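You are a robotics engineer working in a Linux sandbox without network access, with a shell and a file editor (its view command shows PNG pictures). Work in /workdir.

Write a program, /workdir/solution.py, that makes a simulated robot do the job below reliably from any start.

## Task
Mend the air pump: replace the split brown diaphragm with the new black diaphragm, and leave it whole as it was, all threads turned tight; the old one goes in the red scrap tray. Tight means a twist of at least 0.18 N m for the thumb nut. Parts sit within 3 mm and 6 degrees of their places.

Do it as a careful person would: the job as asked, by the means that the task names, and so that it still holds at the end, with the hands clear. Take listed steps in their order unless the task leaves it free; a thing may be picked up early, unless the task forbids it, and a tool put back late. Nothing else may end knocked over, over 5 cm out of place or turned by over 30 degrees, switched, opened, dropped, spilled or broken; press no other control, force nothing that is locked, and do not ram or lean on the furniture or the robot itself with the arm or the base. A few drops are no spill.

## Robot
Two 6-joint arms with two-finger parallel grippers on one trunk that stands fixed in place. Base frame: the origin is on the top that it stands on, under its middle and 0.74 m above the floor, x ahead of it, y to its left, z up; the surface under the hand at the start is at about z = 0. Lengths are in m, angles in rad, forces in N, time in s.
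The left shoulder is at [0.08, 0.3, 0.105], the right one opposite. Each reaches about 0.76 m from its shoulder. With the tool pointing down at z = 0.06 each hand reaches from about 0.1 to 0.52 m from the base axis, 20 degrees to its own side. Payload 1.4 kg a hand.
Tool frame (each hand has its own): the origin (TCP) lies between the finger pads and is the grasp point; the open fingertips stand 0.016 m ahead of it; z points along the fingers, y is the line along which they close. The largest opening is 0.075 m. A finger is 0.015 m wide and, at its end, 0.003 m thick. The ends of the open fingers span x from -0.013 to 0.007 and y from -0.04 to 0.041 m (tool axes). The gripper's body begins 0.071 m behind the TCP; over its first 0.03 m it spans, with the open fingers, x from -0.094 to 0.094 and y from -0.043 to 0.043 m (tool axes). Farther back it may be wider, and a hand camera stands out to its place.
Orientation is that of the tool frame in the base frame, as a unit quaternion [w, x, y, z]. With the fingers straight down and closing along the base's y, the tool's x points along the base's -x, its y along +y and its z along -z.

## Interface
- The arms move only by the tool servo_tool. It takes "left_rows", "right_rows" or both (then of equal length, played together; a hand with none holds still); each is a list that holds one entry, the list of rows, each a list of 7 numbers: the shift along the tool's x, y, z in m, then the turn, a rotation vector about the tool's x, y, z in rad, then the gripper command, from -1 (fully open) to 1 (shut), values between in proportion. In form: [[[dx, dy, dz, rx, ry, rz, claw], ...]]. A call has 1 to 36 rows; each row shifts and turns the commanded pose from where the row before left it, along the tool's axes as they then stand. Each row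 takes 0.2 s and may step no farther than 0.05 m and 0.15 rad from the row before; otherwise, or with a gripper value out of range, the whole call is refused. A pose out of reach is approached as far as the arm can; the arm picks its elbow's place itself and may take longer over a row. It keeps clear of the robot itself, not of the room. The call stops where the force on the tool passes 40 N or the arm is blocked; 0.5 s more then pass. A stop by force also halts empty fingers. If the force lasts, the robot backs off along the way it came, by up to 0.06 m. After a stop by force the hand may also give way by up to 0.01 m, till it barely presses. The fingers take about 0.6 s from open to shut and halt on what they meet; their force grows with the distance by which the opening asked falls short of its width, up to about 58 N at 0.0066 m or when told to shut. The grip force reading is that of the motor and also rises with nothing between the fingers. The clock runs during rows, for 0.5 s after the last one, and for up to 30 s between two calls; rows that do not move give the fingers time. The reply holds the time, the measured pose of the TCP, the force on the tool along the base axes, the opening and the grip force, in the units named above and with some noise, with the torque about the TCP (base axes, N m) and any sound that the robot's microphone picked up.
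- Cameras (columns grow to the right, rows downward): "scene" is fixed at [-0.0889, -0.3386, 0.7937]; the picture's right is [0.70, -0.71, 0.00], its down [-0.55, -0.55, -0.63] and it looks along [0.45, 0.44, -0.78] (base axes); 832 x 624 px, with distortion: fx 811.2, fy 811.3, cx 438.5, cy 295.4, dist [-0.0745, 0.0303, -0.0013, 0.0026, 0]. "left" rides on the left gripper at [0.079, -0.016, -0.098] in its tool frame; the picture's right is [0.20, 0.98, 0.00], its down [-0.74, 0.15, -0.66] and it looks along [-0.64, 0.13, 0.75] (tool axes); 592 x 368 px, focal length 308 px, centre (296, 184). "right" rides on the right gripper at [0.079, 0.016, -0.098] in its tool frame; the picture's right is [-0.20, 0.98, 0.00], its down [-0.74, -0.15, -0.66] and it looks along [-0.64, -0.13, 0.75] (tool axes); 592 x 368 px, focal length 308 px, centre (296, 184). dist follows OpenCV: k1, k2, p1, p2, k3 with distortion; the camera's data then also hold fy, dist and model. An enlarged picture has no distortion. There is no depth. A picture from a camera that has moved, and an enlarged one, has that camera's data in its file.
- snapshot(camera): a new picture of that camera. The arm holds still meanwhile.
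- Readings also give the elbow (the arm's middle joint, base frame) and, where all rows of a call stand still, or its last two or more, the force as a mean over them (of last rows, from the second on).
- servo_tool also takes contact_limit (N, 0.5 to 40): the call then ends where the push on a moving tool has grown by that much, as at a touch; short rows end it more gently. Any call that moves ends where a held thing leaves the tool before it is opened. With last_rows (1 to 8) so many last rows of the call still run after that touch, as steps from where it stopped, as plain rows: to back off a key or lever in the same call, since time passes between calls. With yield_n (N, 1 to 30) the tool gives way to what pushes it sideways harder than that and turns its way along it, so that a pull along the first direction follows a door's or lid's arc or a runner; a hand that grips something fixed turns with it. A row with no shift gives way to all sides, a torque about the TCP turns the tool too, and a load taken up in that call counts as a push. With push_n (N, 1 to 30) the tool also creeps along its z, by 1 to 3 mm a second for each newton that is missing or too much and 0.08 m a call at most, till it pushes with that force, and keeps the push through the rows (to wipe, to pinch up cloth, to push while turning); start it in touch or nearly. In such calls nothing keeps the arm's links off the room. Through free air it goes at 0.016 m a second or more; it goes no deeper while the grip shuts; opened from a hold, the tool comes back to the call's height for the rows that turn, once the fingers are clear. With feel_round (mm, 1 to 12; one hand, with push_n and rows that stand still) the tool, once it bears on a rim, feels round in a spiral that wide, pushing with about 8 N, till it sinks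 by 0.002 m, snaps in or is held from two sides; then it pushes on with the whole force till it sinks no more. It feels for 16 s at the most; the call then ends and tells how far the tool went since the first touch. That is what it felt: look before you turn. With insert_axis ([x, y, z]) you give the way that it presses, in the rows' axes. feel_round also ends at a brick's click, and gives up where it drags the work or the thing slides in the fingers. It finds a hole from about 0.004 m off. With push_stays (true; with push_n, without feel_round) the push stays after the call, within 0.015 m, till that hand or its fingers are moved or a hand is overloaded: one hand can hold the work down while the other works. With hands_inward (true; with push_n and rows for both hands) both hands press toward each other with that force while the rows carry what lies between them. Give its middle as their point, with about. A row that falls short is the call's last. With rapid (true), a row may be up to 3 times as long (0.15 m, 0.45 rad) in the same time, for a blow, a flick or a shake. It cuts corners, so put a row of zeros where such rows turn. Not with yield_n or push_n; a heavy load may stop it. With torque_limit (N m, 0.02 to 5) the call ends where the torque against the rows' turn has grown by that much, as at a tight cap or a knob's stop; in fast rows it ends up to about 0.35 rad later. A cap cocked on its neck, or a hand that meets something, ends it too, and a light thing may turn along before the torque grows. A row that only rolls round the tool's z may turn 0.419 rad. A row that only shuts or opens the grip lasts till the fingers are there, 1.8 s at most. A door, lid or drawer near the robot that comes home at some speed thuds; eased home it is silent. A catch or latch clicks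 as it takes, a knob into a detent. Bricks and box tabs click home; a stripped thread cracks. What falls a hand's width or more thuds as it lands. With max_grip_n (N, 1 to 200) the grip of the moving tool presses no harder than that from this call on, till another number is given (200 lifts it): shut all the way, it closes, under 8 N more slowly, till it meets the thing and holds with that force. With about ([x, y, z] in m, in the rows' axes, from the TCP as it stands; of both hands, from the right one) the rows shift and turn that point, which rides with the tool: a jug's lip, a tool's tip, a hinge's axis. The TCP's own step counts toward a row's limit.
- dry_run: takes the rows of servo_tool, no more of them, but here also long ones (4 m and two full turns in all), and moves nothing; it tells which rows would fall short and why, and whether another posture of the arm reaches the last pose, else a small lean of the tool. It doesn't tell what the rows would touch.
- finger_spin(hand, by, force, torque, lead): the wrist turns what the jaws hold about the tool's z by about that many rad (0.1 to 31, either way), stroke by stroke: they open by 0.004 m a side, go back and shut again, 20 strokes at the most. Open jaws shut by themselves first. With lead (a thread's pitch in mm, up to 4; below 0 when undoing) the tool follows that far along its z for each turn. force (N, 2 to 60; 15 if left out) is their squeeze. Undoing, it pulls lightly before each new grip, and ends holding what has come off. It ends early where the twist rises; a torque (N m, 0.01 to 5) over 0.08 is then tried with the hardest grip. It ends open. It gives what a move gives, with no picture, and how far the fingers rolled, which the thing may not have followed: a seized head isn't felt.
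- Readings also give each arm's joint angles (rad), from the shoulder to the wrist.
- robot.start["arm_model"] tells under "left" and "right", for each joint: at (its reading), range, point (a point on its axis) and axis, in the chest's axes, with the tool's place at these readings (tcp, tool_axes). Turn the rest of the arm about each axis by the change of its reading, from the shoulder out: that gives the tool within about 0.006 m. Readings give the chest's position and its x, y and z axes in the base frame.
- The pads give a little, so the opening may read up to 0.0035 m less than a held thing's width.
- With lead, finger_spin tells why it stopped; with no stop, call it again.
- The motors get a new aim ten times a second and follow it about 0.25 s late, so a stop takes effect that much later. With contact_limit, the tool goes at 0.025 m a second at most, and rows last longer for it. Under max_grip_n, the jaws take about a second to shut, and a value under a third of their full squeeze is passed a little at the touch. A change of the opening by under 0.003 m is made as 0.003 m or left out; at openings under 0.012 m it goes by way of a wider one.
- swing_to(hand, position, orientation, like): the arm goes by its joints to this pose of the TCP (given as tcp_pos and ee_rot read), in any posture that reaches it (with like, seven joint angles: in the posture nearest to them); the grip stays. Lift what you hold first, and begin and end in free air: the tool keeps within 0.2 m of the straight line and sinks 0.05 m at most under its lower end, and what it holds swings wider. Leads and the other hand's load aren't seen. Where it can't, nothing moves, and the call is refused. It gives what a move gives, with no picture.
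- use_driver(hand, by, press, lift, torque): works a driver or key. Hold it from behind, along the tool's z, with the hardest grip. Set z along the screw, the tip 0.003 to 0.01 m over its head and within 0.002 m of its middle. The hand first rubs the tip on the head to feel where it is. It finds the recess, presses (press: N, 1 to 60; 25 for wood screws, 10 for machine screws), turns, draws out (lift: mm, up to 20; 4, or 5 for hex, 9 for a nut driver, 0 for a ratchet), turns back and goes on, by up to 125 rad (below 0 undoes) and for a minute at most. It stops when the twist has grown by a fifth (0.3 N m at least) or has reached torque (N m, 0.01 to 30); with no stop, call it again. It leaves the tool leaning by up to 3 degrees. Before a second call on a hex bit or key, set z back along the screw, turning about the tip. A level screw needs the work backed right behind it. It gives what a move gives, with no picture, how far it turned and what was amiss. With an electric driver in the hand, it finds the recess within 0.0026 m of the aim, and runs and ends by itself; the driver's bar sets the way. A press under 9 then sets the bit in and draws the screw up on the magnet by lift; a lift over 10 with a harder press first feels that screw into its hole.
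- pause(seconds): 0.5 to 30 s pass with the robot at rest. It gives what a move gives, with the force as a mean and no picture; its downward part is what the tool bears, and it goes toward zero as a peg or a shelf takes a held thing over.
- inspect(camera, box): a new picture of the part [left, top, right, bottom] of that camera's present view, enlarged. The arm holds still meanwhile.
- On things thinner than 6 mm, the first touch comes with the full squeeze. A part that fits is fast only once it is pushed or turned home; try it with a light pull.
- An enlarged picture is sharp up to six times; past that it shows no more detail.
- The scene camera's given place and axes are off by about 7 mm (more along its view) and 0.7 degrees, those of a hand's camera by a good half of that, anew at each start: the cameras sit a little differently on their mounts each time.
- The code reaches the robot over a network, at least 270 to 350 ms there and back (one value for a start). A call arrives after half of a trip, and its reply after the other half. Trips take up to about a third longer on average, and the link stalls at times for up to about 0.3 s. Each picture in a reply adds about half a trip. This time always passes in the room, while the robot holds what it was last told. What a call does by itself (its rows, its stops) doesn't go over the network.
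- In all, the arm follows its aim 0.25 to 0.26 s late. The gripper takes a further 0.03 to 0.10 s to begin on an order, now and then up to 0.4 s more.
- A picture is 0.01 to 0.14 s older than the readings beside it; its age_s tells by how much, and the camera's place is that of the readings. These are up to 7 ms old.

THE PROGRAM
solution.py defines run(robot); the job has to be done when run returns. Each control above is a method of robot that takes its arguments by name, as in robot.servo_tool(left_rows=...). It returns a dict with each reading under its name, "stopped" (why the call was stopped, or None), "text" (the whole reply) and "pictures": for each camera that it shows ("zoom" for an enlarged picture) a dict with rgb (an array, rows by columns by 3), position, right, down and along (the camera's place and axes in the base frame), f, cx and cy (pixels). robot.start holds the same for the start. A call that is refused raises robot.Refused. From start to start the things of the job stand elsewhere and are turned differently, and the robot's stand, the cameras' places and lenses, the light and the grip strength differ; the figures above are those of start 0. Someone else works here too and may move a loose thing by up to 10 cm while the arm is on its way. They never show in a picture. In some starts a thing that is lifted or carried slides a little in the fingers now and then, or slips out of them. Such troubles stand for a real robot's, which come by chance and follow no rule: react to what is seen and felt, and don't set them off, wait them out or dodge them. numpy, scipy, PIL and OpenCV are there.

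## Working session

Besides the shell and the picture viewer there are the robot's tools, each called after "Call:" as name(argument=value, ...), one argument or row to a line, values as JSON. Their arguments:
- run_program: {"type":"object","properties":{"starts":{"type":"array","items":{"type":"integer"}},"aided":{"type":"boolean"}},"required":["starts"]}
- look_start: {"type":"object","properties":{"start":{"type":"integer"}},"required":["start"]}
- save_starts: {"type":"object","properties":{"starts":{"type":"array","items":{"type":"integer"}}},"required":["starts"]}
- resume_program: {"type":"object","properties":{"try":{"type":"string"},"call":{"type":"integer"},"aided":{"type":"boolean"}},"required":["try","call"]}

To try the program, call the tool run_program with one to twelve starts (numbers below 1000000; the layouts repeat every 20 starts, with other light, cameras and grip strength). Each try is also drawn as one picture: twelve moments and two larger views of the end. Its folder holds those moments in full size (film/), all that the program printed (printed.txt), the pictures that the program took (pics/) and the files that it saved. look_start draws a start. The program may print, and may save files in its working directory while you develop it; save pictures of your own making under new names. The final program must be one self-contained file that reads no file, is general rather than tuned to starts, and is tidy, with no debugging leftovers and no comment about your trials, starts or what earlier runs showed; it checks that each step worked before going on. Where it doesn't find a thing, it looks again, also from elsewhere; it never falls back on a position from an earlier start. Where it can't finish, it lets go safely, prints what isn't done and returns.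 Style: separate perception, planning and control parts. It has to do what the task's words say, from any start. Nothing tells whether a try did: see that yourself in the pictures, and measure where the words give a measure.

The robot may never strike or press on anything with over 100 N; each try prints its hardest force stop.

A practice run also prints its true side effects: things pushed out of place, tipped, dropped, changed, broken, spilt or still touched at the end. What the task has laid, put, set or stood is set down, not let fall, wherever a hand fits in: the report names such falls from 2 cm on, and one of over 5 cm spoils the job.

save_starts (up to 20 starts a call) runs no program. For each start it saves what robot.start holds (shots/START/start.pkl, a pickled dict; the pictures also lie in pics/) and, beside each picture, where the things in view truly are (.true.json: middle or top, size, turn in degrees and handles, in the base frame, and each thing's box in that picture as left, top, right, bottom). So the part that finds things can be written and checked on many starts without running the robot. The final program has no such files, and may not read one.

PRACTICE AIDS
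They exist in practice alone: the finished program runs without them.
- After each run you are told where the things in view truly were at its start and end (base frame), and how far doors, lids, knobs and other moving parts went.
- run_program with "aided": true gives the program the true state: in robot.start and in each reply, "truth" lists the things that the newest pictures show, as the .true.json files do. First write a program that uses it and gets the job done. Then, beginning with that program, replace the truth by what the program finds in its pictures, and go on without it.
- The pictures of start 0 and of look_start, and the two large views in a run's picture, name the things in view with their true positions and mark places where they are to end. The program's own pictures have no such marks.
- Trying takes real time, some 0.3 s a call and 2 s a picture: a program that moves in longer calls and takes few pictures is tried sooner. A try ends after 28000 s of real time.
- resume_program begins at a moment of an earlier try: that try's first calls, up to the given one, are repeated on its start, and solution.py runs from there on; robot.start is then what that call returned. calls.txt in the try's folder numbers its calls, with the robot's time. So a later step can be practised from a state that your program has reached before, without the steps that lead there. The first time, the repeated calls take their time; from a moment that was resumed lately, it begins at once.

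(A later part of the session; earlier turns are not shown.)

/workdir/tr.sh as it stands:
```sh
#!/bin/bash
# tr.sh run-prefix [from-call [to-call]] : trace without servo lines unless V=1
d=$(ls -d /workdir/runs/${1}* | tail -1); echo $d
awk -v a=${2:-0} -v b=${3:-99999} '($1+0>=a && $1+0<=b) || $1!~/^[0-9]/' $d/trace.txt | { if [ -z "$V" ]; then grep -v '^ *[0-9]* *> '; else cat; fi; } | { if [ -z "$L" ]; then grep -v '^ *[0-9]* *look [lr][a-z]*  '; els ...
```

```bash
cd /workdir && V=1 L=1 ./tr.sh 055_start59 138 160; ./tr.sh 055_start59 160 260 | cut -c1-150
```

```text
/workdir/runs/055_start59
 138 > r 1r [263.2 -152.5 102.9] F [3. 1.5 2.2] Mz 0.04 gap 40.9 
 139 look right [254.2 -173.3 89.9] [-65.1 0. 0.2] innov [0.6 0.8 -0.2 0.3 0.1 -0.1]
 139 confirm pump L0.67 S0.73 n368 v0.44 (308.5,-208.1,9.0) y-32.7 t0.0 d [0.1 0.2 -0.1]
 139 seated thumb nut 1 L0.91 S0.68 n122 [0.1 -0.3 4.9 0.3 0.1 0.]
 140 > r 1r [262.4 -153.2 102.7] F [-0.9 0. -0.5] Mz 0.03 gap 40.9 
 141 > r 1r [264. -152.2 104.3] F [-1.6 -1.5 -0.8] Mz 0.0 gap 40.9 
 142 > r 1r max_grip_n=30 [262. -153.1 104.] F [0.6 -1.2 0.1] Mz -0.02 gap 24.4 
 143 > r 12r rapid=True torque_limit=0.2 [251.5 -137.3 107.] F [1.7 2.4 2.8] Mz -0.07 gap 24.4 
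 144 > r 1r [253.3 -136.2 107.3] F [0.1 0.4 0.7] Mz -0.05 gap 41.4 
 145 look right [254.4 -170.3 92.] [134.5 -0.4 -0.9] innov [0.9 0.5 -0.2 0.3 0.2 -0.]
 146 > r 12r rapid=True [264.2 -152.5 103.7] F [1.3 1.1 1.2] Mz 0.04 gap 41.4 
 147 > r 1r [263.4 -152. 103.8] F [1. 1.7 1.2] Mz -0.01 gap 41.4 
 148 look right [254.7 -172.1 91.3] [-65.1 -0.3 -0.1] innov [0.9 1.5 0.3 0.1 0.1 0.1]
 148 confirm pump L0.67 S0.78 n387 v0.42 (308.5,-207.9,9.0) y-32.7 t0.0 d [0. 0.1 -0.]
 148 seated thumb nut 1 L0.93 S0.74 n132 [0.3 -0.1 5.5 0.3 0.2 0.]
 149 > r 1r max_grip_n=30 [261.6 -151.7 103.5] F [-0.7 0.1 0.] Mz 0.01 gap 24.8 
 150 > r 12r rapid=True torque_limit=0.2 [252.5 -138.5 105.5] F [-0.4 1.6 1.] Mz -0.07 gap 24.8 
 150 lift_nut right thumb nut 1
 151 > r 4r [254.4 -137.4 112.6] F [0.1 0. -1.5] Mz -0.01 gap 24.8 
 152 look right [255.5 -171.5 97.8] [134.6 -0.1 0.] innov [1.1 0.2 -0.2 0.2 0.1 -0.2] load [1.3 2.2 12.4]
 152 held thumb nut 1 gap24.8 [-0.4 -0.1 18.4] L0.60 S0.71 n39 [0. -0.1 0.4 0.2] | slip L0.60 S0.75 n41 [-0. -0.1 0.4 0.4]
 152 pump_stays_down thumb nut 1 0.009000 -> False 
 153 > r 3r [253.9 -139.2 108.3] F [-0.5 -0.3 -2.1] Mz 0.03 gap 24.8 
 153 = -> False 
 154 > r 1r [254.2 -139.2 108.5] F [0.1 0. 0.8] Mz 0.02 gap 40.9 
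 155 look right [255.8 -174.1 94.] [134.2 0.6 0.2] innov [1.5 -0.3 0.4 0.1 0.1 -0.1]
 156 > r 12r rapid=True [262.1 -149.4 105.1] F [0.6 1.7 1.9] Mz 0.03 gap 40.9 
 157 > r 1r [262.6 -150.2 104.5] F [-0.7 -0.5 -1.3] Mz 0.03 gap 40.9 
 158 look right [254.3 -171. 92.1] [-65.3 0.2 0.1] innov [1.2 0.9 0.3 0.2 -0. -0.1]
 158 confirm pump L0.57 S0.76 n380 v0.42 (308.5,-207.9,9.0) y-32.8 t0.0 d [0. -0. -0.1]
 158 seated thumb nut 1 NONE
 158 !!! Trouble: the thumb nut 1 is not to be seen where it was.
 158 === STEP 6 find the thumb nut 1 | real 378s cpu 33s sim 286s
 158 make_safe 
 159 > r 2r [261.6 -151. 120.9] F [-0.8 1. -1.3] Mz 0.0 gap 40.9 
 160 > r 22r [237.4 -165.7 129.] F [-0.7 -0.3 0.1] Mz -0.03 gap 40.9 
/workdir/runs/055_start59
 161 leads thumb nut 1 @ 161 [] [0.0s]
 163 leads thumb nut 1 @ 163 [(0.01, 321, 263, 13)] [0.1s]
 165 leads thumb nut 1 @ 165 [(0.39, 605, -301, 12), (0.44, 609, -451, 13)] [0.1s]
 167 leads thumb nut 1 @ 167 [(0.06, 310, 242, 13)] [0.1s]
 169 leads thumb nut 1 @ 169 [] [0.1s]
 171 leads thumb nut 1 @ 171 [] [0.0s]
 173 leads thumb nut 1 @ 173 [(0.49, 584, -208, 12), (0.42, 579, -358, 12)] [0.1s]
 175 leads thumb nut 1 @ 175 [] [0.0s]
 177 leads thumb nut 1 @ 177 [] [0.0s]
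 179 leads thumb nut 1 @ 179 [] [0.1s]
 183 leads thumb nut 1 @ 183 [] [0.1s]
 185 leads thumb nut 1 @ 185 [(0.1, 302, 201, 12)] [0.1s]
 188 leads thumb nut 1 @ 188 [] [0.1s]
 190 leads thumb nut 1 @ 190 [(0.47, 307, 149, 12)] [0.1s]
 193 leads thumb nut 1 @ 193 [] [0.0s]
 196 leads thumb nut 1 @ 196 [] [0.0s]
 198 leads thumb nut 1 @ 198 [] [0.0s]
 200 leads thumb nut 1 @ 200 [] [0.0s]
 200 examine thumb nut 1 [584. -208. 12.]
 206 search thumb nut 1 -> None [2.6s]
 206 search thumb nut 1 -> None 
 206 leads thumb nut 1 @ 202 [(0.39, 589, -212, 13), (0.53, 567, -429, 12), (0.19, 577, -16, 13), (0.28, 568, -264, 12)] [0.2s]
 206 leads thumb nut 1 @ 205 [(0.47, 515, -207, 12), (0.27, 524, -126, 12)] [0.1s]
 206 examine thumb nut 1 [567. -429. 12.]
 213 search thumb nut 1 -> None 
 213 search thumb nut 1 -> None 
 213 leads thumb nut 1 @ 208 [(0.6, 545, -403, 13), (0.61, 546, -248, 13)] [0.1s]
 213 leads thumb nut 1 @ 212 [(0.51, 548, -304, 12), (0.34, 549, -151, 13)] [0.1s]
 213 examine thumb nut 1 [546. -248. 13.]
 217 !!! Trouble: the right hand does not get to its place.
 217 === STEP 7 find the thumb nut 1 | real 554s cpu 66s sim 488s
 217 make_safe 
 217 leads thumb nut 1 @ 161 [] [0.0s]
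 217 leads thumb nut 1 @ 163 [(0.01, 321, 263, 13)] [0.0s]
 217 leads thumb nut 1 @ 165 [(0.39, 605, -301, 12), (0.44, 609, -451, 13)] [0.1s]
 217 leads thumb nut 1 @ 167 [(0.06, 310, 242, 13)] [0.0s]
 217 leads thumb nut 1 @ 169 [] [0.1s]
 217 leads thumb nut 1 @ 171 [] [0.0s]
 217 leads thumb nut 1 @ 173 [(0.49, 584, -208, 12), (0.42, 579, -358, 12)] [0.1s]
 217 leads thumb nut 1 @ 175 [] [0.0s]
 217 leads thumb nut 1 @ 177 [] [0.0s]
 217 leads thumb nut 1 @ 179 [] [0.0s]
 217 leads thumb nut 1 @ 183 [] [0.1s]
 217 leads thumb nut 1 @ 185 [(0.1, 302, 201, 12)] [0.1s]
 217 leads thumb nut 1 @ 188 [] [0.1s]
 217 leads thumb nut 1 @ 190 [(0.47, 307, 149, 12)] [0.0s]
 217 leads thumb nut 1 @ 193 [] [0.0s]
 217 leads thumb nut 1 @ 196 [] [0.0s]
 217 leads thumb nut 1 @ 198 [] [0.0s]
 217 leads thumb nut 1 @ 200 [] [0.0s]
 217 leads thumb nut 1 @ 202 [(0.39, 589, -212, 13), (0.53, 567, -429, 12), (0.19, 577, -16, 13), (0.28, 568, -264, 12)] [0.2s]
 217 leads thumb nut 1 @ 205 [(0.47, 515, -207, 12), (0.27, 524, -126, 12)] [0.1s]
 217 leads thumb nut 1 @ 208 [(0.6, 545, -403, 13), (0.61, 546, -248, 13)] [0.1s]
 217 leads thumb nut 1 @ 212 [(0.51, 548, -304, 12), (0.34, 549, -151, 13)] [0.1s]
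 217 examine thumb nut 1 [546. -248. 13.]
 218 !!! Trouble: the right hand was held up (it fell short).
 218 === STEP 8 find the thumb nut 1 | real 561s cpu 69s sim 493s
 218 make_safe 
 218 leads thumb nut 1 @ 161 [] [0.0s]
 218 leads thumb nut 1 @ 163 [(0.01, 321, 263, 13)] [0.1s]
 218 leads thumb nut 1 @ 165 [(0.39, 605, -301, 12), (0.44, 609, -451, 13)] [0.1s]
 218 leads thumb nut 1 @ 167 [(0.06, 310, 242, 13)] [0.1s]
 218 leads thumb nut 1 @ 169 [] [0.1s]
 218 leads thumb nut 1 @ 171 [] [0.0s]
 218 leads thumb nut 1 @ 173 [(0.49, 584, -208, 12), (0.42, 579, -358, 12)] [0.1s]
 218 leads thumb nut 1 @ 175 [] [0.0s]
 218 leads thumb nut 1 @ 177 [] [0.0s]
 218 leads thumb nut 1 @ 179 [] [0.0s]
 218 leads thumb nut 1 @ 183 [] [0.1s]
 218 leads thumb nut 1 @ 185 [(0.1, 302, 201, 12)] [0.1s]
 218 leads thumb nut 1 @ 188 [] [0.1s]
 218 leads thumb nut 1 @ 190 [(0.47, 307, 149, 12)] [0.1s]
 218 leads thumb nut 1 @ 193 [] [0.0s]
 218 leads thumb nut 1 @ 196 [] [0.0s]
 218 leads thumb nut 1 @ 198 [] [0.0s]
 218 leads thumb nut 1 @ 200 [] [0.0s]
 218 leads thumb nut 1 @ 202 [(0.39, 589, -212, 13), (0.53, 567, -429, 12), (0.19, 577, -16, 13), (0.28, 568, -264, 12)] [0.2s]
 218 leads thumb nut 1 @ 205 [(0.47, 515, -207, 12), (0.27, 524, -126, 12)] [0.1s]
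 218 leads thumb nut 1 @ 208 [(0.6, 545, -403, 13), (0.61, 546, -248, 13)] [0.1s]
 218 leads thumb nut 1 @ 212 [(0.51, 548, -304, 12), (0.34, 549, -151, 13)] [0.1s]
 218 examine thumb nut 1 [546. -248. 13.]
 220 !!! Trouble: the right hand was held up (it fell short).
 220 === STEP 9 find the thumb nut 1 | real 569s cpu 72s sim 502s
 220 make_safe 
 220 leads thumb nut 1 @ 161 [] [0.0s]
 220 leads thumb nut 1 @ 163 [(0.01, 321, 263, 13)] [0.1s]
 220 leads thumb nut 1 @ 165 [(0.39, 605, -301, 12), (0.44, 609, -451, 13)] [0.1s]
 220 leads thumb nut 1 @ 167 [(0.06, 310, 242, 13)] [0.0s]
 220 leads thumb nut 1 @ 169 [] [0.1s]
 220 leads thumb nut 1 @ 171 [] [0.0s]
 220 leads thumb nut 1 @ 173 [(0.49, 584, -208, 12), (0.42, 579, -358, 12)] [0.1s]
 220 leads thumb nut 1 @ 175 [] [0.0s]
 220 leads thumb nut 1 @ 177 [] [0.0s]
 220 leads thumb nut 1 @ 179 [] [0.1s]
 220 leads thumb nut 1 @ 183 [] [0.1s]
 220 leads thumb nut 1 @ 185 [(0.1, 302, 201, 12)] [0.1s]
 220 leads thumb nut 1 @ 188 [] [0.1s]
 220 leads thumb nut 1 @ 190 [(0.47, 307, 149, 12)] [0.0s]
 220 leads thumb nut 1 @ 193 [] [0.0s]
 220 leads thumb nut 1 @ 196 [] [0.0s]
 220 leads thumb nut 1 @ 198 [] [0.0s]
 220 leads thumb nut 1 @ 200 [] [0.0s]
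 220 leads thumb nut 1 @ 202 [(0.39, 589, -212, 13), (0.53, 567, -429, 12), (0.19, 577, -16, 13), (0.28, 568, -264, 12)] [0.2s]
 220 leads thumb nut 1 @ 205 [(0.47, 515, -207, 12), (0.27, 524, -126, 12)] [0.1s]
 220 leads thumb nut 1 @ 208 [(0.6, 545, -403, 13), (0.61, 546, -248, 13)] [0.1s]
 220 leads thumb nut 1 @ 212 [(0.51, 548, -304, 12), (0.34, 549, -151, 13)] [0.1s]
 220 examine thumb nut 1 [546. -248. 13.]
 226 search thumb nut 1 -> None 
 226 search thumb nut 1 -> None 
 226 leads thumb nut 1 @ 222 [(0.58, 550, -354, 13)] [0.1s]
 226 leads thumb nut 1 @ 225 [(0.39, 601, -285, 12)] [0.1s]
 226 examine thumb nut 1 [545. -403. 13.]
 230 !!! Trouble: the right hand was held up (it fell short).
 230 === STEP 10 find the thumb nut 1 | real 597s cpu 78s sim 533s
 230 make_safe 
 230 leads thumb nut 1 @ 161 [] [0.0s]
 230 leads thumb nut 1 @ 163 [(0.01, 321, 263, 13)] [0.1s]
 230 leads thumb nut 1 @ 165 [(0.39, 605, -301, 12), (0.44, 609, -451, 13)] [0.1s]
 230 leads thumb nut 1 @ 167 [(0.06, 310, 242, 13)] [0.0s]
 230 leads thumb nut 1 @ 169 [] [0.1s]
 230 leads thumb nut 1 @ 171 [] [0.0s]
 230 leads thumb nut 1 @ 173 [(0.49, 584, -208, 12), (0.42, 579, -358, 12)] [0.1s]
 230 leads thumb nut 1 @ 175 [] [0.0s]
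 230 leads thumb nut 1 @ 177 [] [0.0s]
 230 leads thumb nut 1 @ 179 [] [0.0s]
 230 leads thumb nut 1 @ 183 [] [0.1s]
 230 leads thumb nut 1 @ 185 [(0.1, 302, 201, 12)] [0.1s]
 230 leads thumb nut 1 @ 188 [] [0.1s]
 230 leads thumb nut 1 @ 190 [(0.47, 307, 149, 12)] [0.1s]
 230 leads thumb nut 1 @ 193 [] [0.0s]
 230 leads thumb nut 1 @ 196 [] [0.0s]
 230 leads thumb nut 1 @ 198 [] [0.0s]
 230 leads thumb nut 1 @ 200 [] [0.0s]
 230 leads thumb nut 1 @ 202 [(0.39, 589, -212, 13), (0.53, 567, -429, 12), (0.19, 577, -16, 13), (0.28, 568, -264, 12)] [0.2s]
 230 leads thumb nut 1 @ 205 [(0.47, 515, -207, 12), (0.27, 524, -126, 12)] [0.1s]
 230 leads thumb nut 1 @ 208 [(0.6, 545, -403, 13), (0.61, 546, -248, 13)] [0.1s]
 230 leads thumb nut 1 @ 212 [(0.51, 548, -304, 12), (0.34, 549, -151, 13)] [0.1s]
 230 leads thumb nut 1 @ 222 [(0.58, 550, -354, 13)] [0.0s]
 230 leads thumb nut 1 @ 225 [(0.39, 601, -285, 12)] [0.1s]
 230 leads thumb nut 1 @ 228 [(0.41, 561, -161, 12)] [0.1s]
 230 examine thumb nut 1 [546. -248. 13.]
 231 !!! Trouble: the right hand was held up (it fell short).
 231 === STEP 11 find the thumb nut 1 | real 608s cpu 81s sim 541s
 231 make_safe 
 231 leads thumb nut 1 @ 161 [] [0.0s]
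 231 leads thumb nut 1 @ 163 [(0.01, 321, 263, 13)] [0.1s]
 231 leads thumb nut 1 @ 165 [(0.39, 605, -301, 12), (0.44, 609, -451, 13)] [0.1s]
 231 leads thumb nut 1 @ 167 [(0.06, 310, 242, 13)] [0.0s]
 231 leads thumb nut 1 @ 169 [] [0.1s]
 231 leads thumb nut 1 @ 171 [] [0.0s]
 231 leads thumb nut 1 @ 173 [(0.49, 584, -208, 12), (0.42, 579, -358, 12)] [0.1s]
 231 leads thumb nut 1 @ 175 [] [0.0s]
 231 leads thumb nut 1 @ 177 [] [0.0s]
 231 leads thumb nut 1 @ 179 [] [0.1s]
 231 leads thumb nut 1 @ 183 [] [0.1s]
 231 leads thumb nut 1 @ 185 [(0.1, 302, 201, 12)] [0.1s]
 231 leads thumb nut 1 @ 188 [] [0.1s]
 231 leads thumb nut 1 @ 190 [(0.47, 307, 149, 12)] [0.1s]
 231 leads thumb nut 1 @ 193 [] [0.0s]
 231 leads thumb nut 1 @ 196 [] [0.0s]
 231 leads thumb nut 1 @ 198 [] [0.0s]
 231 leads thumb nut 1 @ 200 [] [0.0s]
 231 leads thumb nut 1 @ 202 [(0.39, 589, -212, 13), (0.53, 567, -429, 12), (0.19, 577, -16, 13), (0.28, 568, -264, 12)] [0.2s]
 231 leads thumb nut 1 @ 205 [(0.47, 515, -207, 12), (0.27, 524, -126, 12)] [0.1s]
 231 leads thumb nut 1 @ 208 [(0.6, 545, -403, 13), (0.61, 546, -248, 13)] [0.1s]
 231 leads thumb nut 1 @ 212 [(0.51, 548, -304, 12), (0.34, 549, -151, 13)] [0.1s]
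 231 leads thumb nut 1 @ 222 [(0.58, 550, -354, 13)] [0.0s]
 231 leads thumb nut 1 @ 225 [(0.39, 601, -285, 12)] [0.0s]
 231 leads thumb nut 1 @ 228 [(0.41, 561, -161, 12)] [0.0s]
 231 examine thumb nut 1 [546. -248. 13.]
 235 !!! Trouble: the right hand was held up (it fell short).
 235 === STEP 12 find the thumb nut 1 | real 623s cpu 85s sim 558s
 235 make_safe 
 235 leads thumb nut 1 @ 161 [] [0.0s]
 235 leads thumb nut 1 @ 163 [(0.01, 321, 263, 13)] [0.0s]
 235 leads thumb nut 1 @ 165 [(0.39, 605, -301, 12), (0.44, 609, -451, 13)] [0.1s]
 235 leads thumb nut 1 @ 167 [(0.06, 310, 242, 13)] [0.1s]
 235 leads thumb nut 1 @ 169 [] [0.1s]
 235 leads thumb nut 1 @ 171 [] [0.0s]
 235 leads thumb nut 1 @ 173 [(0.49, 584, -208, 12), (0.42, 579, -358, 12)] [0.1s]
 235 leads thumb nut 1 @ 175 [] [0.0s]
 235 leads thumb nut 1 @ 177 [] [0.0s]
 235 leads thumb nut 1 @ 179 [] [0.1s]
 235 leads thumb nut 1 @ 183 [] [0.1s]
 235 leads thumb nut 1 @ 185 [(0.1, 302, 201, 12)] [0.1s]
 235 leads thumb nut 1 @ 188 [] [0.1s]
 235 leads thumb nut 1 @ 190 [(0.47, 307, 149, 12)] [0.1s]
 235 leads thumb nut 1 @ 193 [] [0.0s]
 235 leads thumb nut 1 @ 196 [] [0.0s]
 235 leads thumb nut 1 @ 198 [] [0.0s]
 235 leads thumb nut 1 @ 200 [] [0.0s]
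 235 leads thumb nut 1 @ 202 [(0.39, 589, -212, 13), (0.53, 567, -429, 12), (0.19, 577, -16, 13), (0.28, 568, -264, 12)] [0.2s]
 235 leads thumb nut 1 @ 205 [(0.47, 515, -207, 12), (0.27, 524, -126, 12)] [0.1s]
 235 leads thumb nut 1 @ 208 [(0.6, 545, -403, 13), (0.61, 546, -248, 13)] [0.1s]
 235 leads thumb nut 1 @ 212 [(0.51, 548, -304, 12), (0.34, 549, -151, 13)] [0.1s]
 235 leads thumb nut 1 @ 222 [(0.58, 550, -354, 13)] [0.0s]
 235 leads thumb nut 1 @ 225 [(0.39, 601, -285, 12)] [0.0s]
 235 leads thumb nut 1 @ 228 [(0.41, 561, -161, 12)] [0.1s]
 235 leads thumb nut 1 @ 233 [(0.37, 610, -289, 12)] [0.1s]
 235 examine thumb nut 1 [546. -248. 13.]
 236 !!! Trouble: the right hand was held up (it fell short).
 236 === STEP 13 find the thumb nut 1 | real 633s cpu 88s sim 566s
 236 make_safe 
 236 leads thumb nut 1 @ 161 [] [0.0s]
 236 leads thumb nut 1 @ 163 [(0.01, 321, 263, 13)] [0.0s]
 236 leads thumb nut 1 @ 165 [(0.39, 605, -301, 12), (0.44, 609, -451, 13)] [0.1s]
 236 leads thumb nut 1 @ 167 [(0.06, 310, 242, 13)] [0.0s]
 236 leads thumb nut 1 @ 169 [] [0.1s]
 236 leads thumb nut 1 @ 171 [] [0.0s]
 236 leads thumb nut 1 @ 173 [(0.49, 584, -208, 12), (0.42, 579, -358, 12)] [0.1s]
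 236 leads thumb nut 1 @ 175 [] [0.0s]
 236 leads thumb nut 1 @ 177 [] [0.0s]
 236 leads thumb nut 1 @ 179 [] [0.0s]
 236 leads thumb nut 1 @ 183 [] [0.1s]
 236 leads thumb nut 1 @ 185 [(0.1, 302, 201, 12)] [0.1s]
 236 leads thumb nut 1 @ 188 [] [0.1s]
 236 leads thumb nut 1 @ 190 [(0.47, 307, 149, 12)] [0.0s]
 236 leads thumb nut 1 @ 193 [] [0.0s]
 236 leads thumb nut 1 @ 196 [] [0.0s]
 236 leads thumb nut 1 @ 198 [] [0.0s]
 236 leads thumb nut 1 @ 200 [] [0.0s]
 236 leads thumb nut 1 @ 202 [(0.39, 589, -212, 13), (0.53, 567, -429, 12), (0.19, 577, -16, 13), (0.28, 568, -264, 12)] [0.2s]
 236 leads thumb nut 1 @ 205 [(0.47, 515, -207, 12), (0.27, 524, -126, 12)] [0.1s]
 236 leads thumb nut 1 @ 208 [(0.6, 545, -403, 13), (0.61, 546, -248, 13)] [0.1s]
 236 leads thumb nut 1 @ 212 [(0.51, 548, -304, 12), (0.34, 549, -151, 13)] [0.1s]
 236 leads thumb nut 1 @ 222 [(0.58, 550, -354, 13)] [0.0s]
 236 leads thumb nut 1 @ 225 [(0.39, 601, -285, 12)] [0.0s]
 236 leads thumb nut 1 @ 228 [(0.41, 561, -161, 12)] [0.0s]
 236 leads thumb nut 1 @ 233 [(0.37, 610, -289, 12)] [0.0s]
 236 examine thumb nut 1 [546. -248. 13.]
 242 search thumb nut 1 -> None [2.4s]
 242 search thumb nut 1 -> None [1.2s]
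 242 leads thumb nut 1 @ 238 [(0.57, 560, -261, 12), (0.51, 549, -314, 12)] [0.1s]
 242 leads thumb nut 1 @ 241 [(0.44, 591, -399, 12), (0.47, 588, -251, 13)] [0.1s]
 242 examine thumb nut 1 [545. -403. 13.]
 246 !!! Trouble: the right hand was held up (it fell short).
 246 === STEP 14 find the thumb nut 1 | real 671s cpu 97s sim 603s
 246 make_safe 
 246 leads thumb nut 1 @ 161 [] [0.0s]
 246 leads thumb nut 1 @ 163 [(0.01, 321, 263, 13)] [0.1s]
 246 leads thumb nut 1 @ 165 [(0.39, 605, -301, 12), (0.44, 609, -451, 13)] [0.1s]
 246 leads thumb nut 1 @ 167 [(0.06, 310, 242, 13)] [0.1s]
 246 leads thumb nut 1 @ 169 [] [0.1s]
 246 leads thumb nut 1 @ 171 [] [0.0s]
 246 leads thumb nut 1 @ 173 [(0.49, 584, -208, 12), (0.42, 579, -358, 12)] [0.1s]
 246 leads thumb nut 1 @ 175 [] [0.0s]
 246 leads thumb nut 1 @ 177 [] [0.0s]
 246 leads thumb nut 1 @ 179 [] [0.1s]
 246 leads thumb nut 1 @ 183 [] [0.1s]
 246 leads thumb nut 1 @ 185 [(0.1, 302, 201, 12)] [0.1s]
 246 leads thumb nut 1 @ 188 [] [0.1s]
 246 leads thumb nut 1 @ 190 [(0.47, 307, 149, 12)] [0.1s]
 246 leads thumb nut 1 @ 193 [] [0.0s]
 246 leads thumb nut 1 @ 196 [] [0.0s]
 246 leads thumb nut 1 @ 198 [] [0.0s]
 246 leads thumb nut 1 @ 200 [] [0.0s]
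 246 leads thumb nut 1 @ 202 [(0.39, 589, -212, 13), (0.53, 567, -429, 12), (0.19, 577, -16, 13), (0.28, 568, -264, 12)] [0.2s]
 246 leads thumb nut 1 @ 205 [(0.47, 515, -207, 12), (0.27, 524, -126, 12)] [0.1s]
 246 leads thumb nut 1 @ 208 [(0.6, 545, -403, 13), (0.61, 546, -248, 13)] [0.1s]
 246 leads thumb nut 1 @ 212 [(0.51, 548, -304, 12), (0.34, 549, -151, 13)] [0.1s]
 246 leads thumb nut 1 @ 222 [(0.58, 550, -354, 13)] [0.0s]
 246 leads thumb nut 1 @ 225 [(0.39, 601, -285, 12)] [0.0s]
 246 leads thumb nut 1 @ 228 [(0.41, 561, -161, 12)] [0.0s]
 246 leads thumb nut 1 @ 233 [(0.37, 610, -289, 12)] [0.0s]
 246 leads thumb nut 1 @ 238 [(0.57, 560, -261, 12), (0.51, 549, -314, 12)] [0.1s]
 246 leads thumb nut 1 @ 241 [(0.44, 591, -399, 12), (0.47, 588, -251, 13)] [0.1s]
 246 leads thumb nut 1 @ 244 [(0.48, 540, -421, 12)] [0.1s]
 246 examine thumb nut 1 [546. -248. 13.]
 247 !!! Trouble: the right hand was held up (it fell short).
 247 === STEP 15 find the thumb nut 1 | real 682s cpu 101s sim 613s
 247 make_safe 
 247 leads thumb nut 1 @ 161 [] [0.0s]
 247 leads thumb nut 1 @ 163 [(0.01, 321, 263, 13)] [0.1s]
 247 leads thumb nut 1 @ 165 [(0.39, 605, -301, 12), (0.44, 609, -451, 13)] [0.1s]
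 247 leads thumb nut 1 @ 167 [(0.06, 310, 242, 13)] [0.1s]
 247 leads thumb nut 1 @ 169 [] [0.1s]
 247 leads thumb nut 1 @ 171 [] [0.0s]
 247 leads thumb nut 1 @ 173 [(0.49, 584, -208, 12), (0.42, 579, -358, 12)] [0.1s]
 247 leads thumb nut 1 @ 175 [] [0.0s]
 247 leads thumb nut 1 @ 177 [] [0.0s]
 247 leads thumb nut 1 @ 179 [] [0.0s]
 247 leads thumb nut 1 @ 183 [] [0.1s]
 247 leads thumb nut 1 @ 185 [(0.1, 302, 201, 12)] [0.1s]
 247 leads thumb nut 1 @ 188 [] [0.1s]
 247 leads thumb nut 1 @ 190 [(0.47, 307, 149, 12)] [0.0s]
 247 leads thumb nut 1 @ 193 [] [0.0s]
 247 leads thumb nut 1 @ 196 [] [0.0s]
 247 leads thumb nut 1 @ 198 [] [0.0s]
 247 leads thumb nut 1 @ 200 [] [0.0s]
 247 leads thumb nut 1 @ 202 [(0.39, 589, -212, 13), (0.53, 567, -429, 12), (0.19, 577, -16, 13), (0.28, 568, -264, 12)] [0.2s]
 247 leads thumb nut 1 @ 205 [(0.47, 515, -207, 12), (0.27, 524, -126, 12)] [0.1s]
 247 leads thumb nut 1 @ 208 [(0.6, 545, -403, 13), (0.61, 546, -248, 13)] [0.1s]
 247 leads thumb nut 1 @ 212 [(0.51, 548, -304, 12), (0.34, 549, -151, 13)] [0.1s]
 247 leads thumb nut 1 @ 222 [(0.58, 550, -354, 13)] [0.0s]
 247 leads thumb nut 1 @ 225 [(0.39, 601, -285, 12)] [0.0s]
 247 leads thumb nut 1 @ 228 [(0.41, 561, -161, 12)] [0.0s]
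 247 leads thumb nut 1 @ 233 [(0.37, 610, -289, 12)] [0.0s]
 247 leads thumb nut 1 @ 238 [(0.57, 560, -261, 12), (0.51, 549, -314, 12)] [0.1s]
 247 leads thumb nut 1 @ 241 [(0.44, 591, -399, 12), (0.47, 588, -251, 13)] [0.1s]
 247 leads thumb nut 1 @ 244 [(0.48, 540, -421, 12)] [0.0s]
 247 examine thumb nut 1 [546. -248. 13.]
 257 search thumb nut 1 -> None [1.4s]
 257 search thumb nut 1 -> None [2.3s]
 257 leads thumb nut 1 @ 250 [(0.4, 590, -268, 13), (0.24, 590, -412, 12)] [0.1s]
 257 leads thumb nut 1 @ 256 [(0.39, 561, -27, 12), (0.42, 587, -224, 12), (0.23, 552, -310, 12), (0.12, 538, -103, 12)] [0.2s]
 257 examine thumb nut 1 [545. -403. 13.]
 258 !!! Trouble: the right hand was held up (it fell short).
 258 make_safe 
 259 !!! Trouble: the right hand was held up (it fell short).
 259 make_safe 
 260 === END UNDONE find the thumb nut 1 real 728s cpu 111s sim 652s
```

View /workdir/runs/055_start59/film.png

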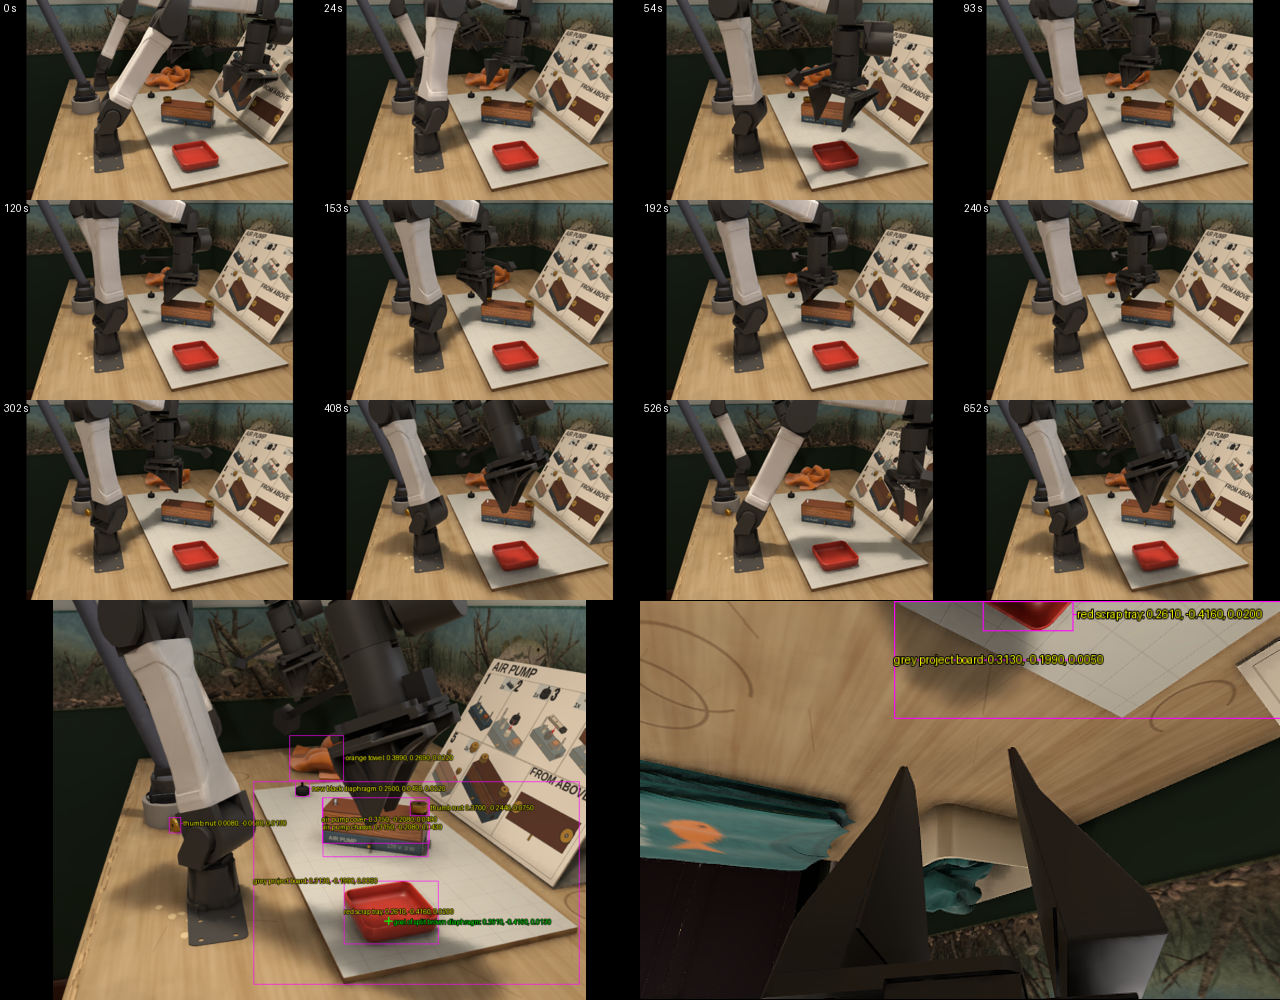

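```bash
cd /workdir
cat ev.py; V=1 ./tr.sh 055_start59 213 219 | grep -v leads | cut -c1-330; W=400 V=1 ./tr.sh 055_start59 257 260 | grep -v leads
```

```text
import os; os.environ['OMP_NUM_THREADS']='1'
import glob,pickle,json,sys,time
_cwd=os.getcwd(); os.makedirs('/tmp/ev',exist_ok=True); os.chdir('/tmp/ev')
exec(open('/workdir/off.py').read()); os.chdir(_cwd)
globals().update(RAW)
OLDORDER=['thumb nut 1','thumb nut 2','cover','lever','old diaphragm','new diaphragm','scrap tray','pump']
class Run:
    def __init__(s,prefix):
        s.dir=sorted(glob.glob(f'/workdir/runs/{prefix}*'))[-1]; s.events=[]
        with open(s.dir+'/events.pkl','rb') as f:
            while True:
                try: s.events.append(pickle.load(f))
                except EOFError: break
        s.pics=[]
        for j in sorted(glob.glob(s.dir+'/pics/*.json')):
            if j.endswith('true.json'): continue
            d=json.load(open(j)); s.pics.append((j[:-4]+'png',d))
        s.key=np.array([np.r_[d['position'],np.array(d['along'])*.1,d['f']*1e-4] for _,d in s.pics])
        s.calls=[l.split()[-1] for l in open(s.dir+'/calls.txt')]
    def file(s,m):
        k=np.r_[m['given'][:3,3],m['given'][:3,2]*.1,m['f']*1e-4]; d=norm(s.key-k,axis=1); c=np.nonzero(d<d.min()+2e-6)[0]
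        if len(c)>1:
            idx=sum(x in('snapshot','inspect') for x in s.calls[:m['n']])+2; c=[c[np.abs(c-idx).argmin()]]
        return s.pics[c[0]]
    def view(s,m):
        f,d=s.file(m); d=dict(d,rgb=cv2.imread(f)[:,:,::-1]); v=View(d); v.pose=m['pose'].copy(); v.grey=m['grey']; v.covered=cv2.imdecode(m['covered'],0); v.n=m['n']; v.file=f
        v.mount=m['mount'] if 'mount' in m else np.eye(4) if m['tool'] is None else inv(m['tool'])@v.pose
        return v
    def bench(s,e):
        b=Bench(); b.board=e['bench']['board']; ps_=e['bench']['parts']
        if not isinstance(ps_,dict): ps_=dict(zip(OLDORDER,ps_))
        for p in b.parts: p.__dict__.update(ps_[p.name])
        return b
    def get(s,n,kind=None,part=None):
        e=next(e for e in s.events if e.get('n',e['views'][-1]['n'])>=n and kind in(None,e['kind']) and (part is None or part in e['part'])); return s.open(e)
    def open(s,e):
        b=s.bench(e) if e['bench'] else Bench(); return [s.view(m) for m in e['views']],next(p for p in b.parts if p.name==e['part']),b,e
def label(im,t): cv2.putText(im,t,(4,16),0,.55,(0,0,0),3); cv2.putText(im,t,(4,16),0,.55,(255,255,255),1); return im
def gim(a,sc=1): return cv2.resize(cv2.cvtColor(np.clip(a*255,0,255).astype(np.uint8),cv2.COLOR_GRAY2BGR),None,fx=sc,fy=sc)
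TN={'new diaphragm':'new black diaphragm','old diaphragm':'split brown diaphragm','cover':'air pump cover','lever':'magnet arm','pump':'air pump chassis','scrap tray':'red scrap tray'}
def crop(im,c,h=100):
    x,y=np.array(c).astype(int); x=np.clip(x,-h,im.shape[1]+h); y=np.clip(y,-h,im.shape[0]+h); im=cv2.copyMakeBorder(im,h*3,h*3,h*3,h*3,0); return im[y+2*h:y+4*h,x+2*h:x+4*h].copy()
ROBOT=None
/workdir/runs/055_start59
 213 search thumb nut 1 -> None 
 213 search thumb nut 1 -> None 
 213 examine thumb nut 1 [546. -248. 13.]
 214 > r 25r [497.4 -219.8 134.1] F [-3.3 -0.1 -3.1] Mz 0.02 gap 40.9 
 215 > r 2r [497.9 -216.6 131.7] F [-1.9 -1.1 -1.5] Mz 0.01 gap 40.9 
 216 > r 2r [495.8 -217. 130.1] F [1.6 -0.9 -1.7] Mz 0.04 gap 40.9 
 217 > r 2r [490.5 -218.1 124.7] F [-1.3 -0.6 -3.6] Mz -0.01 gap 40.9 ['right hand out of reach, approached as far as the arm can: row 2 (row 2: joint 4 at its end (1 is 
 217 !!! Trouble: the right hand does not get to its place.
 217 === STEP 7 find the thumb nut 1 | real 554s cpu 66s sim 488s
 217 make_safe 
 217 examine thumb nut 1 [546. -248. 13.]
 218 > r 14r [487.4 -183.6 124.2] F [-0.4 -0.9 -2.8] Mz 0.04 gap 40.9 ['right hand out of reach, approached as far as the arm can: row 6 (row 6: joint 4 at its end (1 is 
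 218 !!! Trouble: the right hand was held up (it fell short).
 218 === STEP 8 find the thumb nut 1 | real 561s cpu 69s sim 493s
 218 make_safe 
 218 examine thumb nut 1 [546. -248. 13.]
 219 > r 17r [421.5 -326.8 143.] F [-2.9 -1. -3.2] Mz -0.02 gap 40.9 
/workdir/runs/055_start59
 257 search thumb nut 1 -> None [1.4s]
 257 search thumb nut 1 -> None [2.3s]
 257 examine thumb nut 1 [545. -403. 13.]
 258 > r 15r [450.8 -358.7 160.4] F [1.2 -0.7 -2.9] Mz 0.0 gap 40.9 
 258 !!! Trouble: the right hand was held up (it fell short).
 258 make_safe 
 259 > r 19r [183.9 -483.7 225.] F [0. -0.8 0.4] Mz 0.01 gap 40.9 
 259 !!! Trouble: the right hand was held up (it fell short).
 259 make_safe 
 260 > r 3r [212.2 -489.6 198.2] F [-1.3 -0.2 -0.7] Mz 0.05 gap 40.9 
 260 === END UNDONE find the thumb nut 1 real 728s cpu 111s sim 652s
```

```bash
cd /workdir && cat src/40_kin.py; L=1 ./tr.sh 055_start59 196 258 | grep "look" | cut -c1-130
```

```text
# ======================================================================================
# Planning: the arm's kinematics and how far its true pose lies from its readings
# ======================================================================================

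WRIST = np.array([-0.044, 0, -0.1])  # a point on the axis about which the hand rolls, in the tool's frame


class Kinematics:
    """A yaw joint, three parallel pitch joints, and a wrist whose last two axes meet."""
    MARGINS = np.array([0.05, 0.05, 0.10, 0.10, 0.10, 0.06])
    STIFFNESS = np.array([80.0, 80, 80, 10, 10, 10])

    def __init__(self, model, chest):
        self.used = [i for i, axis in enumerate(model["axis"]) if any(axis)]
        self.at = np.array(model["at"])[self.used]
        self.axes = np.array([unit(model["axis"][i]) for i in self.used]) @ chest[:3, :3].T
        self.points = apply(chest, np.array(model["point"])[self.used])
        self.low, self.high = np.array(model["range"])[self.used].T
        u, _, vt = np.linalg.svd(np.array(model["tool_axes"]).T)
        self.tool = chest @ frame(u @ vt, model["tcp"])
        a, p = self.axes, self.points
        self.wrist = p[5] + a[5] * ((p[4] - p[5]) @ a[5])
        self.wrist_in_tool = apply(inv(self.tool), self.wrist)
        self.base = p[0]

    def chain(self, q):
        """Joint axes, points on them and the tool's pose."""
        T, axes, points = np.eye(4), [], []
        for axis, point, angle in zip(self.axes, self.points, q - self.at):
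            axes.append(T[:3, :3] @ axis)
            points.append(apply(T, point))
            T = T @ about(point, axis * angle)
        return np.array(axes), np.array(points), T @ self.tool

    def forward(self, q):
        return self.chain(q)[2]

    def inverse(self, T):
        """Joint angles with the elbow up, and the least room that a joint has left (below 0: out of reach)."""
        a, p = self.axes, self.points
        normal, d = a[1], np.zeros(6)
        d[0] = angle_about(a[0], self.wrist - p[0], apply(T, self.wrist_in_tool) - p[0])
        T = about(p[0], -a[0] * d[0]) @ T
        turn = T[:3, :3] @ self.tool[:3, :3].T
        roll_axis = turn @ a[5]
        d[4] = ((np.arcsin(np.clip(roll_axis @ normal, -1, 1)) - np.arcsin(a[5] @ normal))
                * np.sign(np.cross(a[4], a[5]) @ normal))
        pitch = angle_about(normal, rot(a[4] * d[4]) @ a[5], roll_axis)
        d[5] = rotvec(rot(-a[4] * d[4]) @ rot(-normal * pitch) @ turn) @ a[5]
        reach = apply(T, self.wrist_in_tool) + rot(normal * pitch) @ (p[3] - self.wrist) - p[1]
        upper, fore = p[2] - p[1], p[3] - p[2]
        cosine = (reach @ reach - upper @ upper - fore @ fore) / (2 * norm(upper) * norm(fore))
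        bent = angle_about(normal, upper, fore)
        d[2] = np.sign(bent) * np.arccos(np.clip(cosine, -1, 1)) - bent
        d[1] = angle_about(normal, upper + rot(normal * d[2]) @ fore, reach)
        d[3] = pitch - d[1] - d[2]
        q = self.at + d
        q[5] = wrap(q[5])
        room = (np.minimum(q - self.low, self.high - q) - self.MARGINS).min()
        return q, min(room, 3 * (0.97 - cosine))

    def loaded(self, T, force, point):
        """The aim at which the soft joints, with the tool held at T, exert a force at a point."""
        q = self.inverse(T)[0]
        axes, points, _ = self.chain(q)
        return self.forward(q + np.cross(axes, apply(T, point) - points) @ force / self.STIFFNESS)


class PoseError:
    """Learns, from looks at the grid, the twist between the tool's read pose and its true one.

    A Kalman filter over joint offsets, joint sag and small offsets at the base and at the tool;
    what the last look leaves unexplained is applied near the pose where it was taken.
    """
    MEAN = np.r_[0, -0.007, 0.01, 0.015, 0, 0, -0.02, -0.035, -0.05, np.zeros(12)]
    SPREAD = np.r_[[0.025] * 6, [0.02] * 3, [0.016] * 2, 0.003, [0.007] * 2, 0.03, [0.001] * 3, [0.006] * 3]
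    SCATTER = np.r_[[0.6 * MM] * 3, [0.003] * 3]
    CENTRE = np.array([0.3, 0, 0])

    def __init__(self, kinematics):
        self.kinematics = kinematics
        self.state, self.covariance = self.MEAN.copy(), np.diag(self.SPREAD ** 2)
        self.last = None

    def terms(self, read):
        axes, points, _ = self.kinematics.chain(self.kinematics.inverse(read)[0])
        tcp, R = read[:3, 3], read[:3, :3]
        joints = np.r_[np.cross(axes, tcp - points).T, axes.T]
        levers = np.cross(axes, apply(read, WRIST) - points)[:, 2]
        return np.c_[joints, (joints * levers)[:, 1:4], lever_to(tcp - self.CENTRE), np.kron(np.eye(2), R)]

    def base(self):
        """Where the arm's foot seems to stand, to judge by the wrist's true place near it."""
        near = pointing_down(self.kinematics.base + [0.14, 0, 0], 0)
        return (self.kinematics.base + apply(self.true(near), WRIST) - apply(near, WRIST)) * [1, 1, 0]

    def twist(self, read):
        twist = self.terms(read) @ self.state
        if self.last is not None:
            apart = difference(self.last[0], read)
            twist += self.last[1] * np.exp(-(norm(apart[:3]) / 0.12) ** 2 - (norm(apart[3:]) / 0.9) ** 2)
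        return twist

    def true(self, read):
        return nudged(read, self.twist(read))

    def read(self, true):
        read = true
        for _ in range(2):
            read = nudged(true, -self.twist(read))
        return read

    def doubt(self, read):
        A = self.terms(read)
        return A @ self.covariance @ A.T + np.diag(self.SCATTER ** 2)

    def learn(self, read, true, covariance):
        A, twist = self.terms(read), difference(read, true)
        gain = self.covariance @ A.T @ inv(self.doubt(read) + covariance)
        self.state = self.state + gain @ (twist - A @ self.state)
        self.covariance = self.covariance - gain @ A @ self.covariance
        self.last = read, twist - A @ self.state


class Arm:
    """One arm's model, in terms of the tool's true pose."""

    def __init__(self, side, start):
        self.side = side
        chest = frame(np.array(start["chest axes"]).T, start["chest position"])
        self.kinematics = Kinematics(start["arm_model"][side], chest)
        self.error = PoseError(self.kinematics)
        self.base, self.mount, self.mishaps = self.kinematics.base * [1, 1, 0], np.eye(4), []

    def azimuth(self, point):
        return np.arctan2(point[1] - self.base[1], point[0] - self.base[0])

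    def room(self, pose):
        return self.kinematics.inverse(self.error.read(pose))[1]

    def swing(self, start, goal):
        """Poses from start to goal with the joints turning evenly."""
        a, b = (self.kinematics.inverse(self.error.read(pose))[0] for pose in (start, goal))
        count = int(np.abs(b - a).max() / 0.1) + 1
        return [self.error.true(self.kinematics.forward(a + (b - a) * k / count)) for k in range(1, count)] + [goal]
 196 look right [379.9 -443.3 118.6] [-134.4 -0.4 -0.9] innov [0. 3.2 -1.5 0.4 0.7 0.]
 198 look right [133.9 -471. 121.7] [-30. 1.2 0.4] innov [-4.4 3.8 -0.9 0.7 1. 0.2]
 200 look right [139.3 -516.1 120.7] [29.5 0.4 0.9] innov [-2.4 2.2 -0.5 0.4 0.8 -0.1]
 202 look right [442. -207.1 119.2] [0.5 -0.3 -0.6] innov [0.4 -0.8 0.8 -0.5 0.2 -0.1]
 205 look right [510.7 -308. 121.5] [105. 0.6 -0.5] innov [0.5 1. 1.2 -0.2 -0.5 0.1]
 208 look right [471.2 -331.5 121.2] [-44.4 -0.6 0.8] innov [-0.5 0.9 0.4 0.2 -0.3 0.]
 212 look right [450.1 -479.3 120.6] [75.1 0.3 -0.] innov [0.6 2.2 0.2 -0.1 0.1 0.2]
 222 look right [440.8 -329.7 124.] [89.4 0. 1.2] innov [2.3 -1.6 1.5 -0.3 -0.1 -0.1]
 225 look right [345.8 -194.4 121.4] [-14.5 0.1 -0.2] innov [2.6 -0.8 0.9 -0.3 0. -0.2]
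 228 look right [427.1 -452.8 122.5] [74.8 -0.1 -0.2] innov [1.8 1.4 0.5 0. 0.1 0.2]
 233 look right [345.9 -194.9 120.5] [-15. 0.1 0.1] innov [2.5 -0.7 0.3 -0.3 0. -0.1]
 238 look right [448. -164.8 123.4] [-89.4 0.2 0.3] innov [0.9 1.3 0.4 -0.2 0. 0.]
 241 look right [419.6 -236.6 121.1] [44.2 0.1 -0.6] innov [1.2 -0.5 1. -0.4 -0.5 -0.]
 244 look right [470.9 -296.3 123.2] [-104.5 0. 0.2] innov [0.8 2.7 1.2 0.1 0. 0.]
 250 look right [426.5 -200.9 120.6] [30.3 0. -0.2] innov [0.1 0.2 0.7 -0.2 -0.4 0.1]
 256 look right [501.6 -44.3 122.] [-75.1 1.7 8.9] innov [0.7 -2.4 -1.3 -0. -1. -0.]
```

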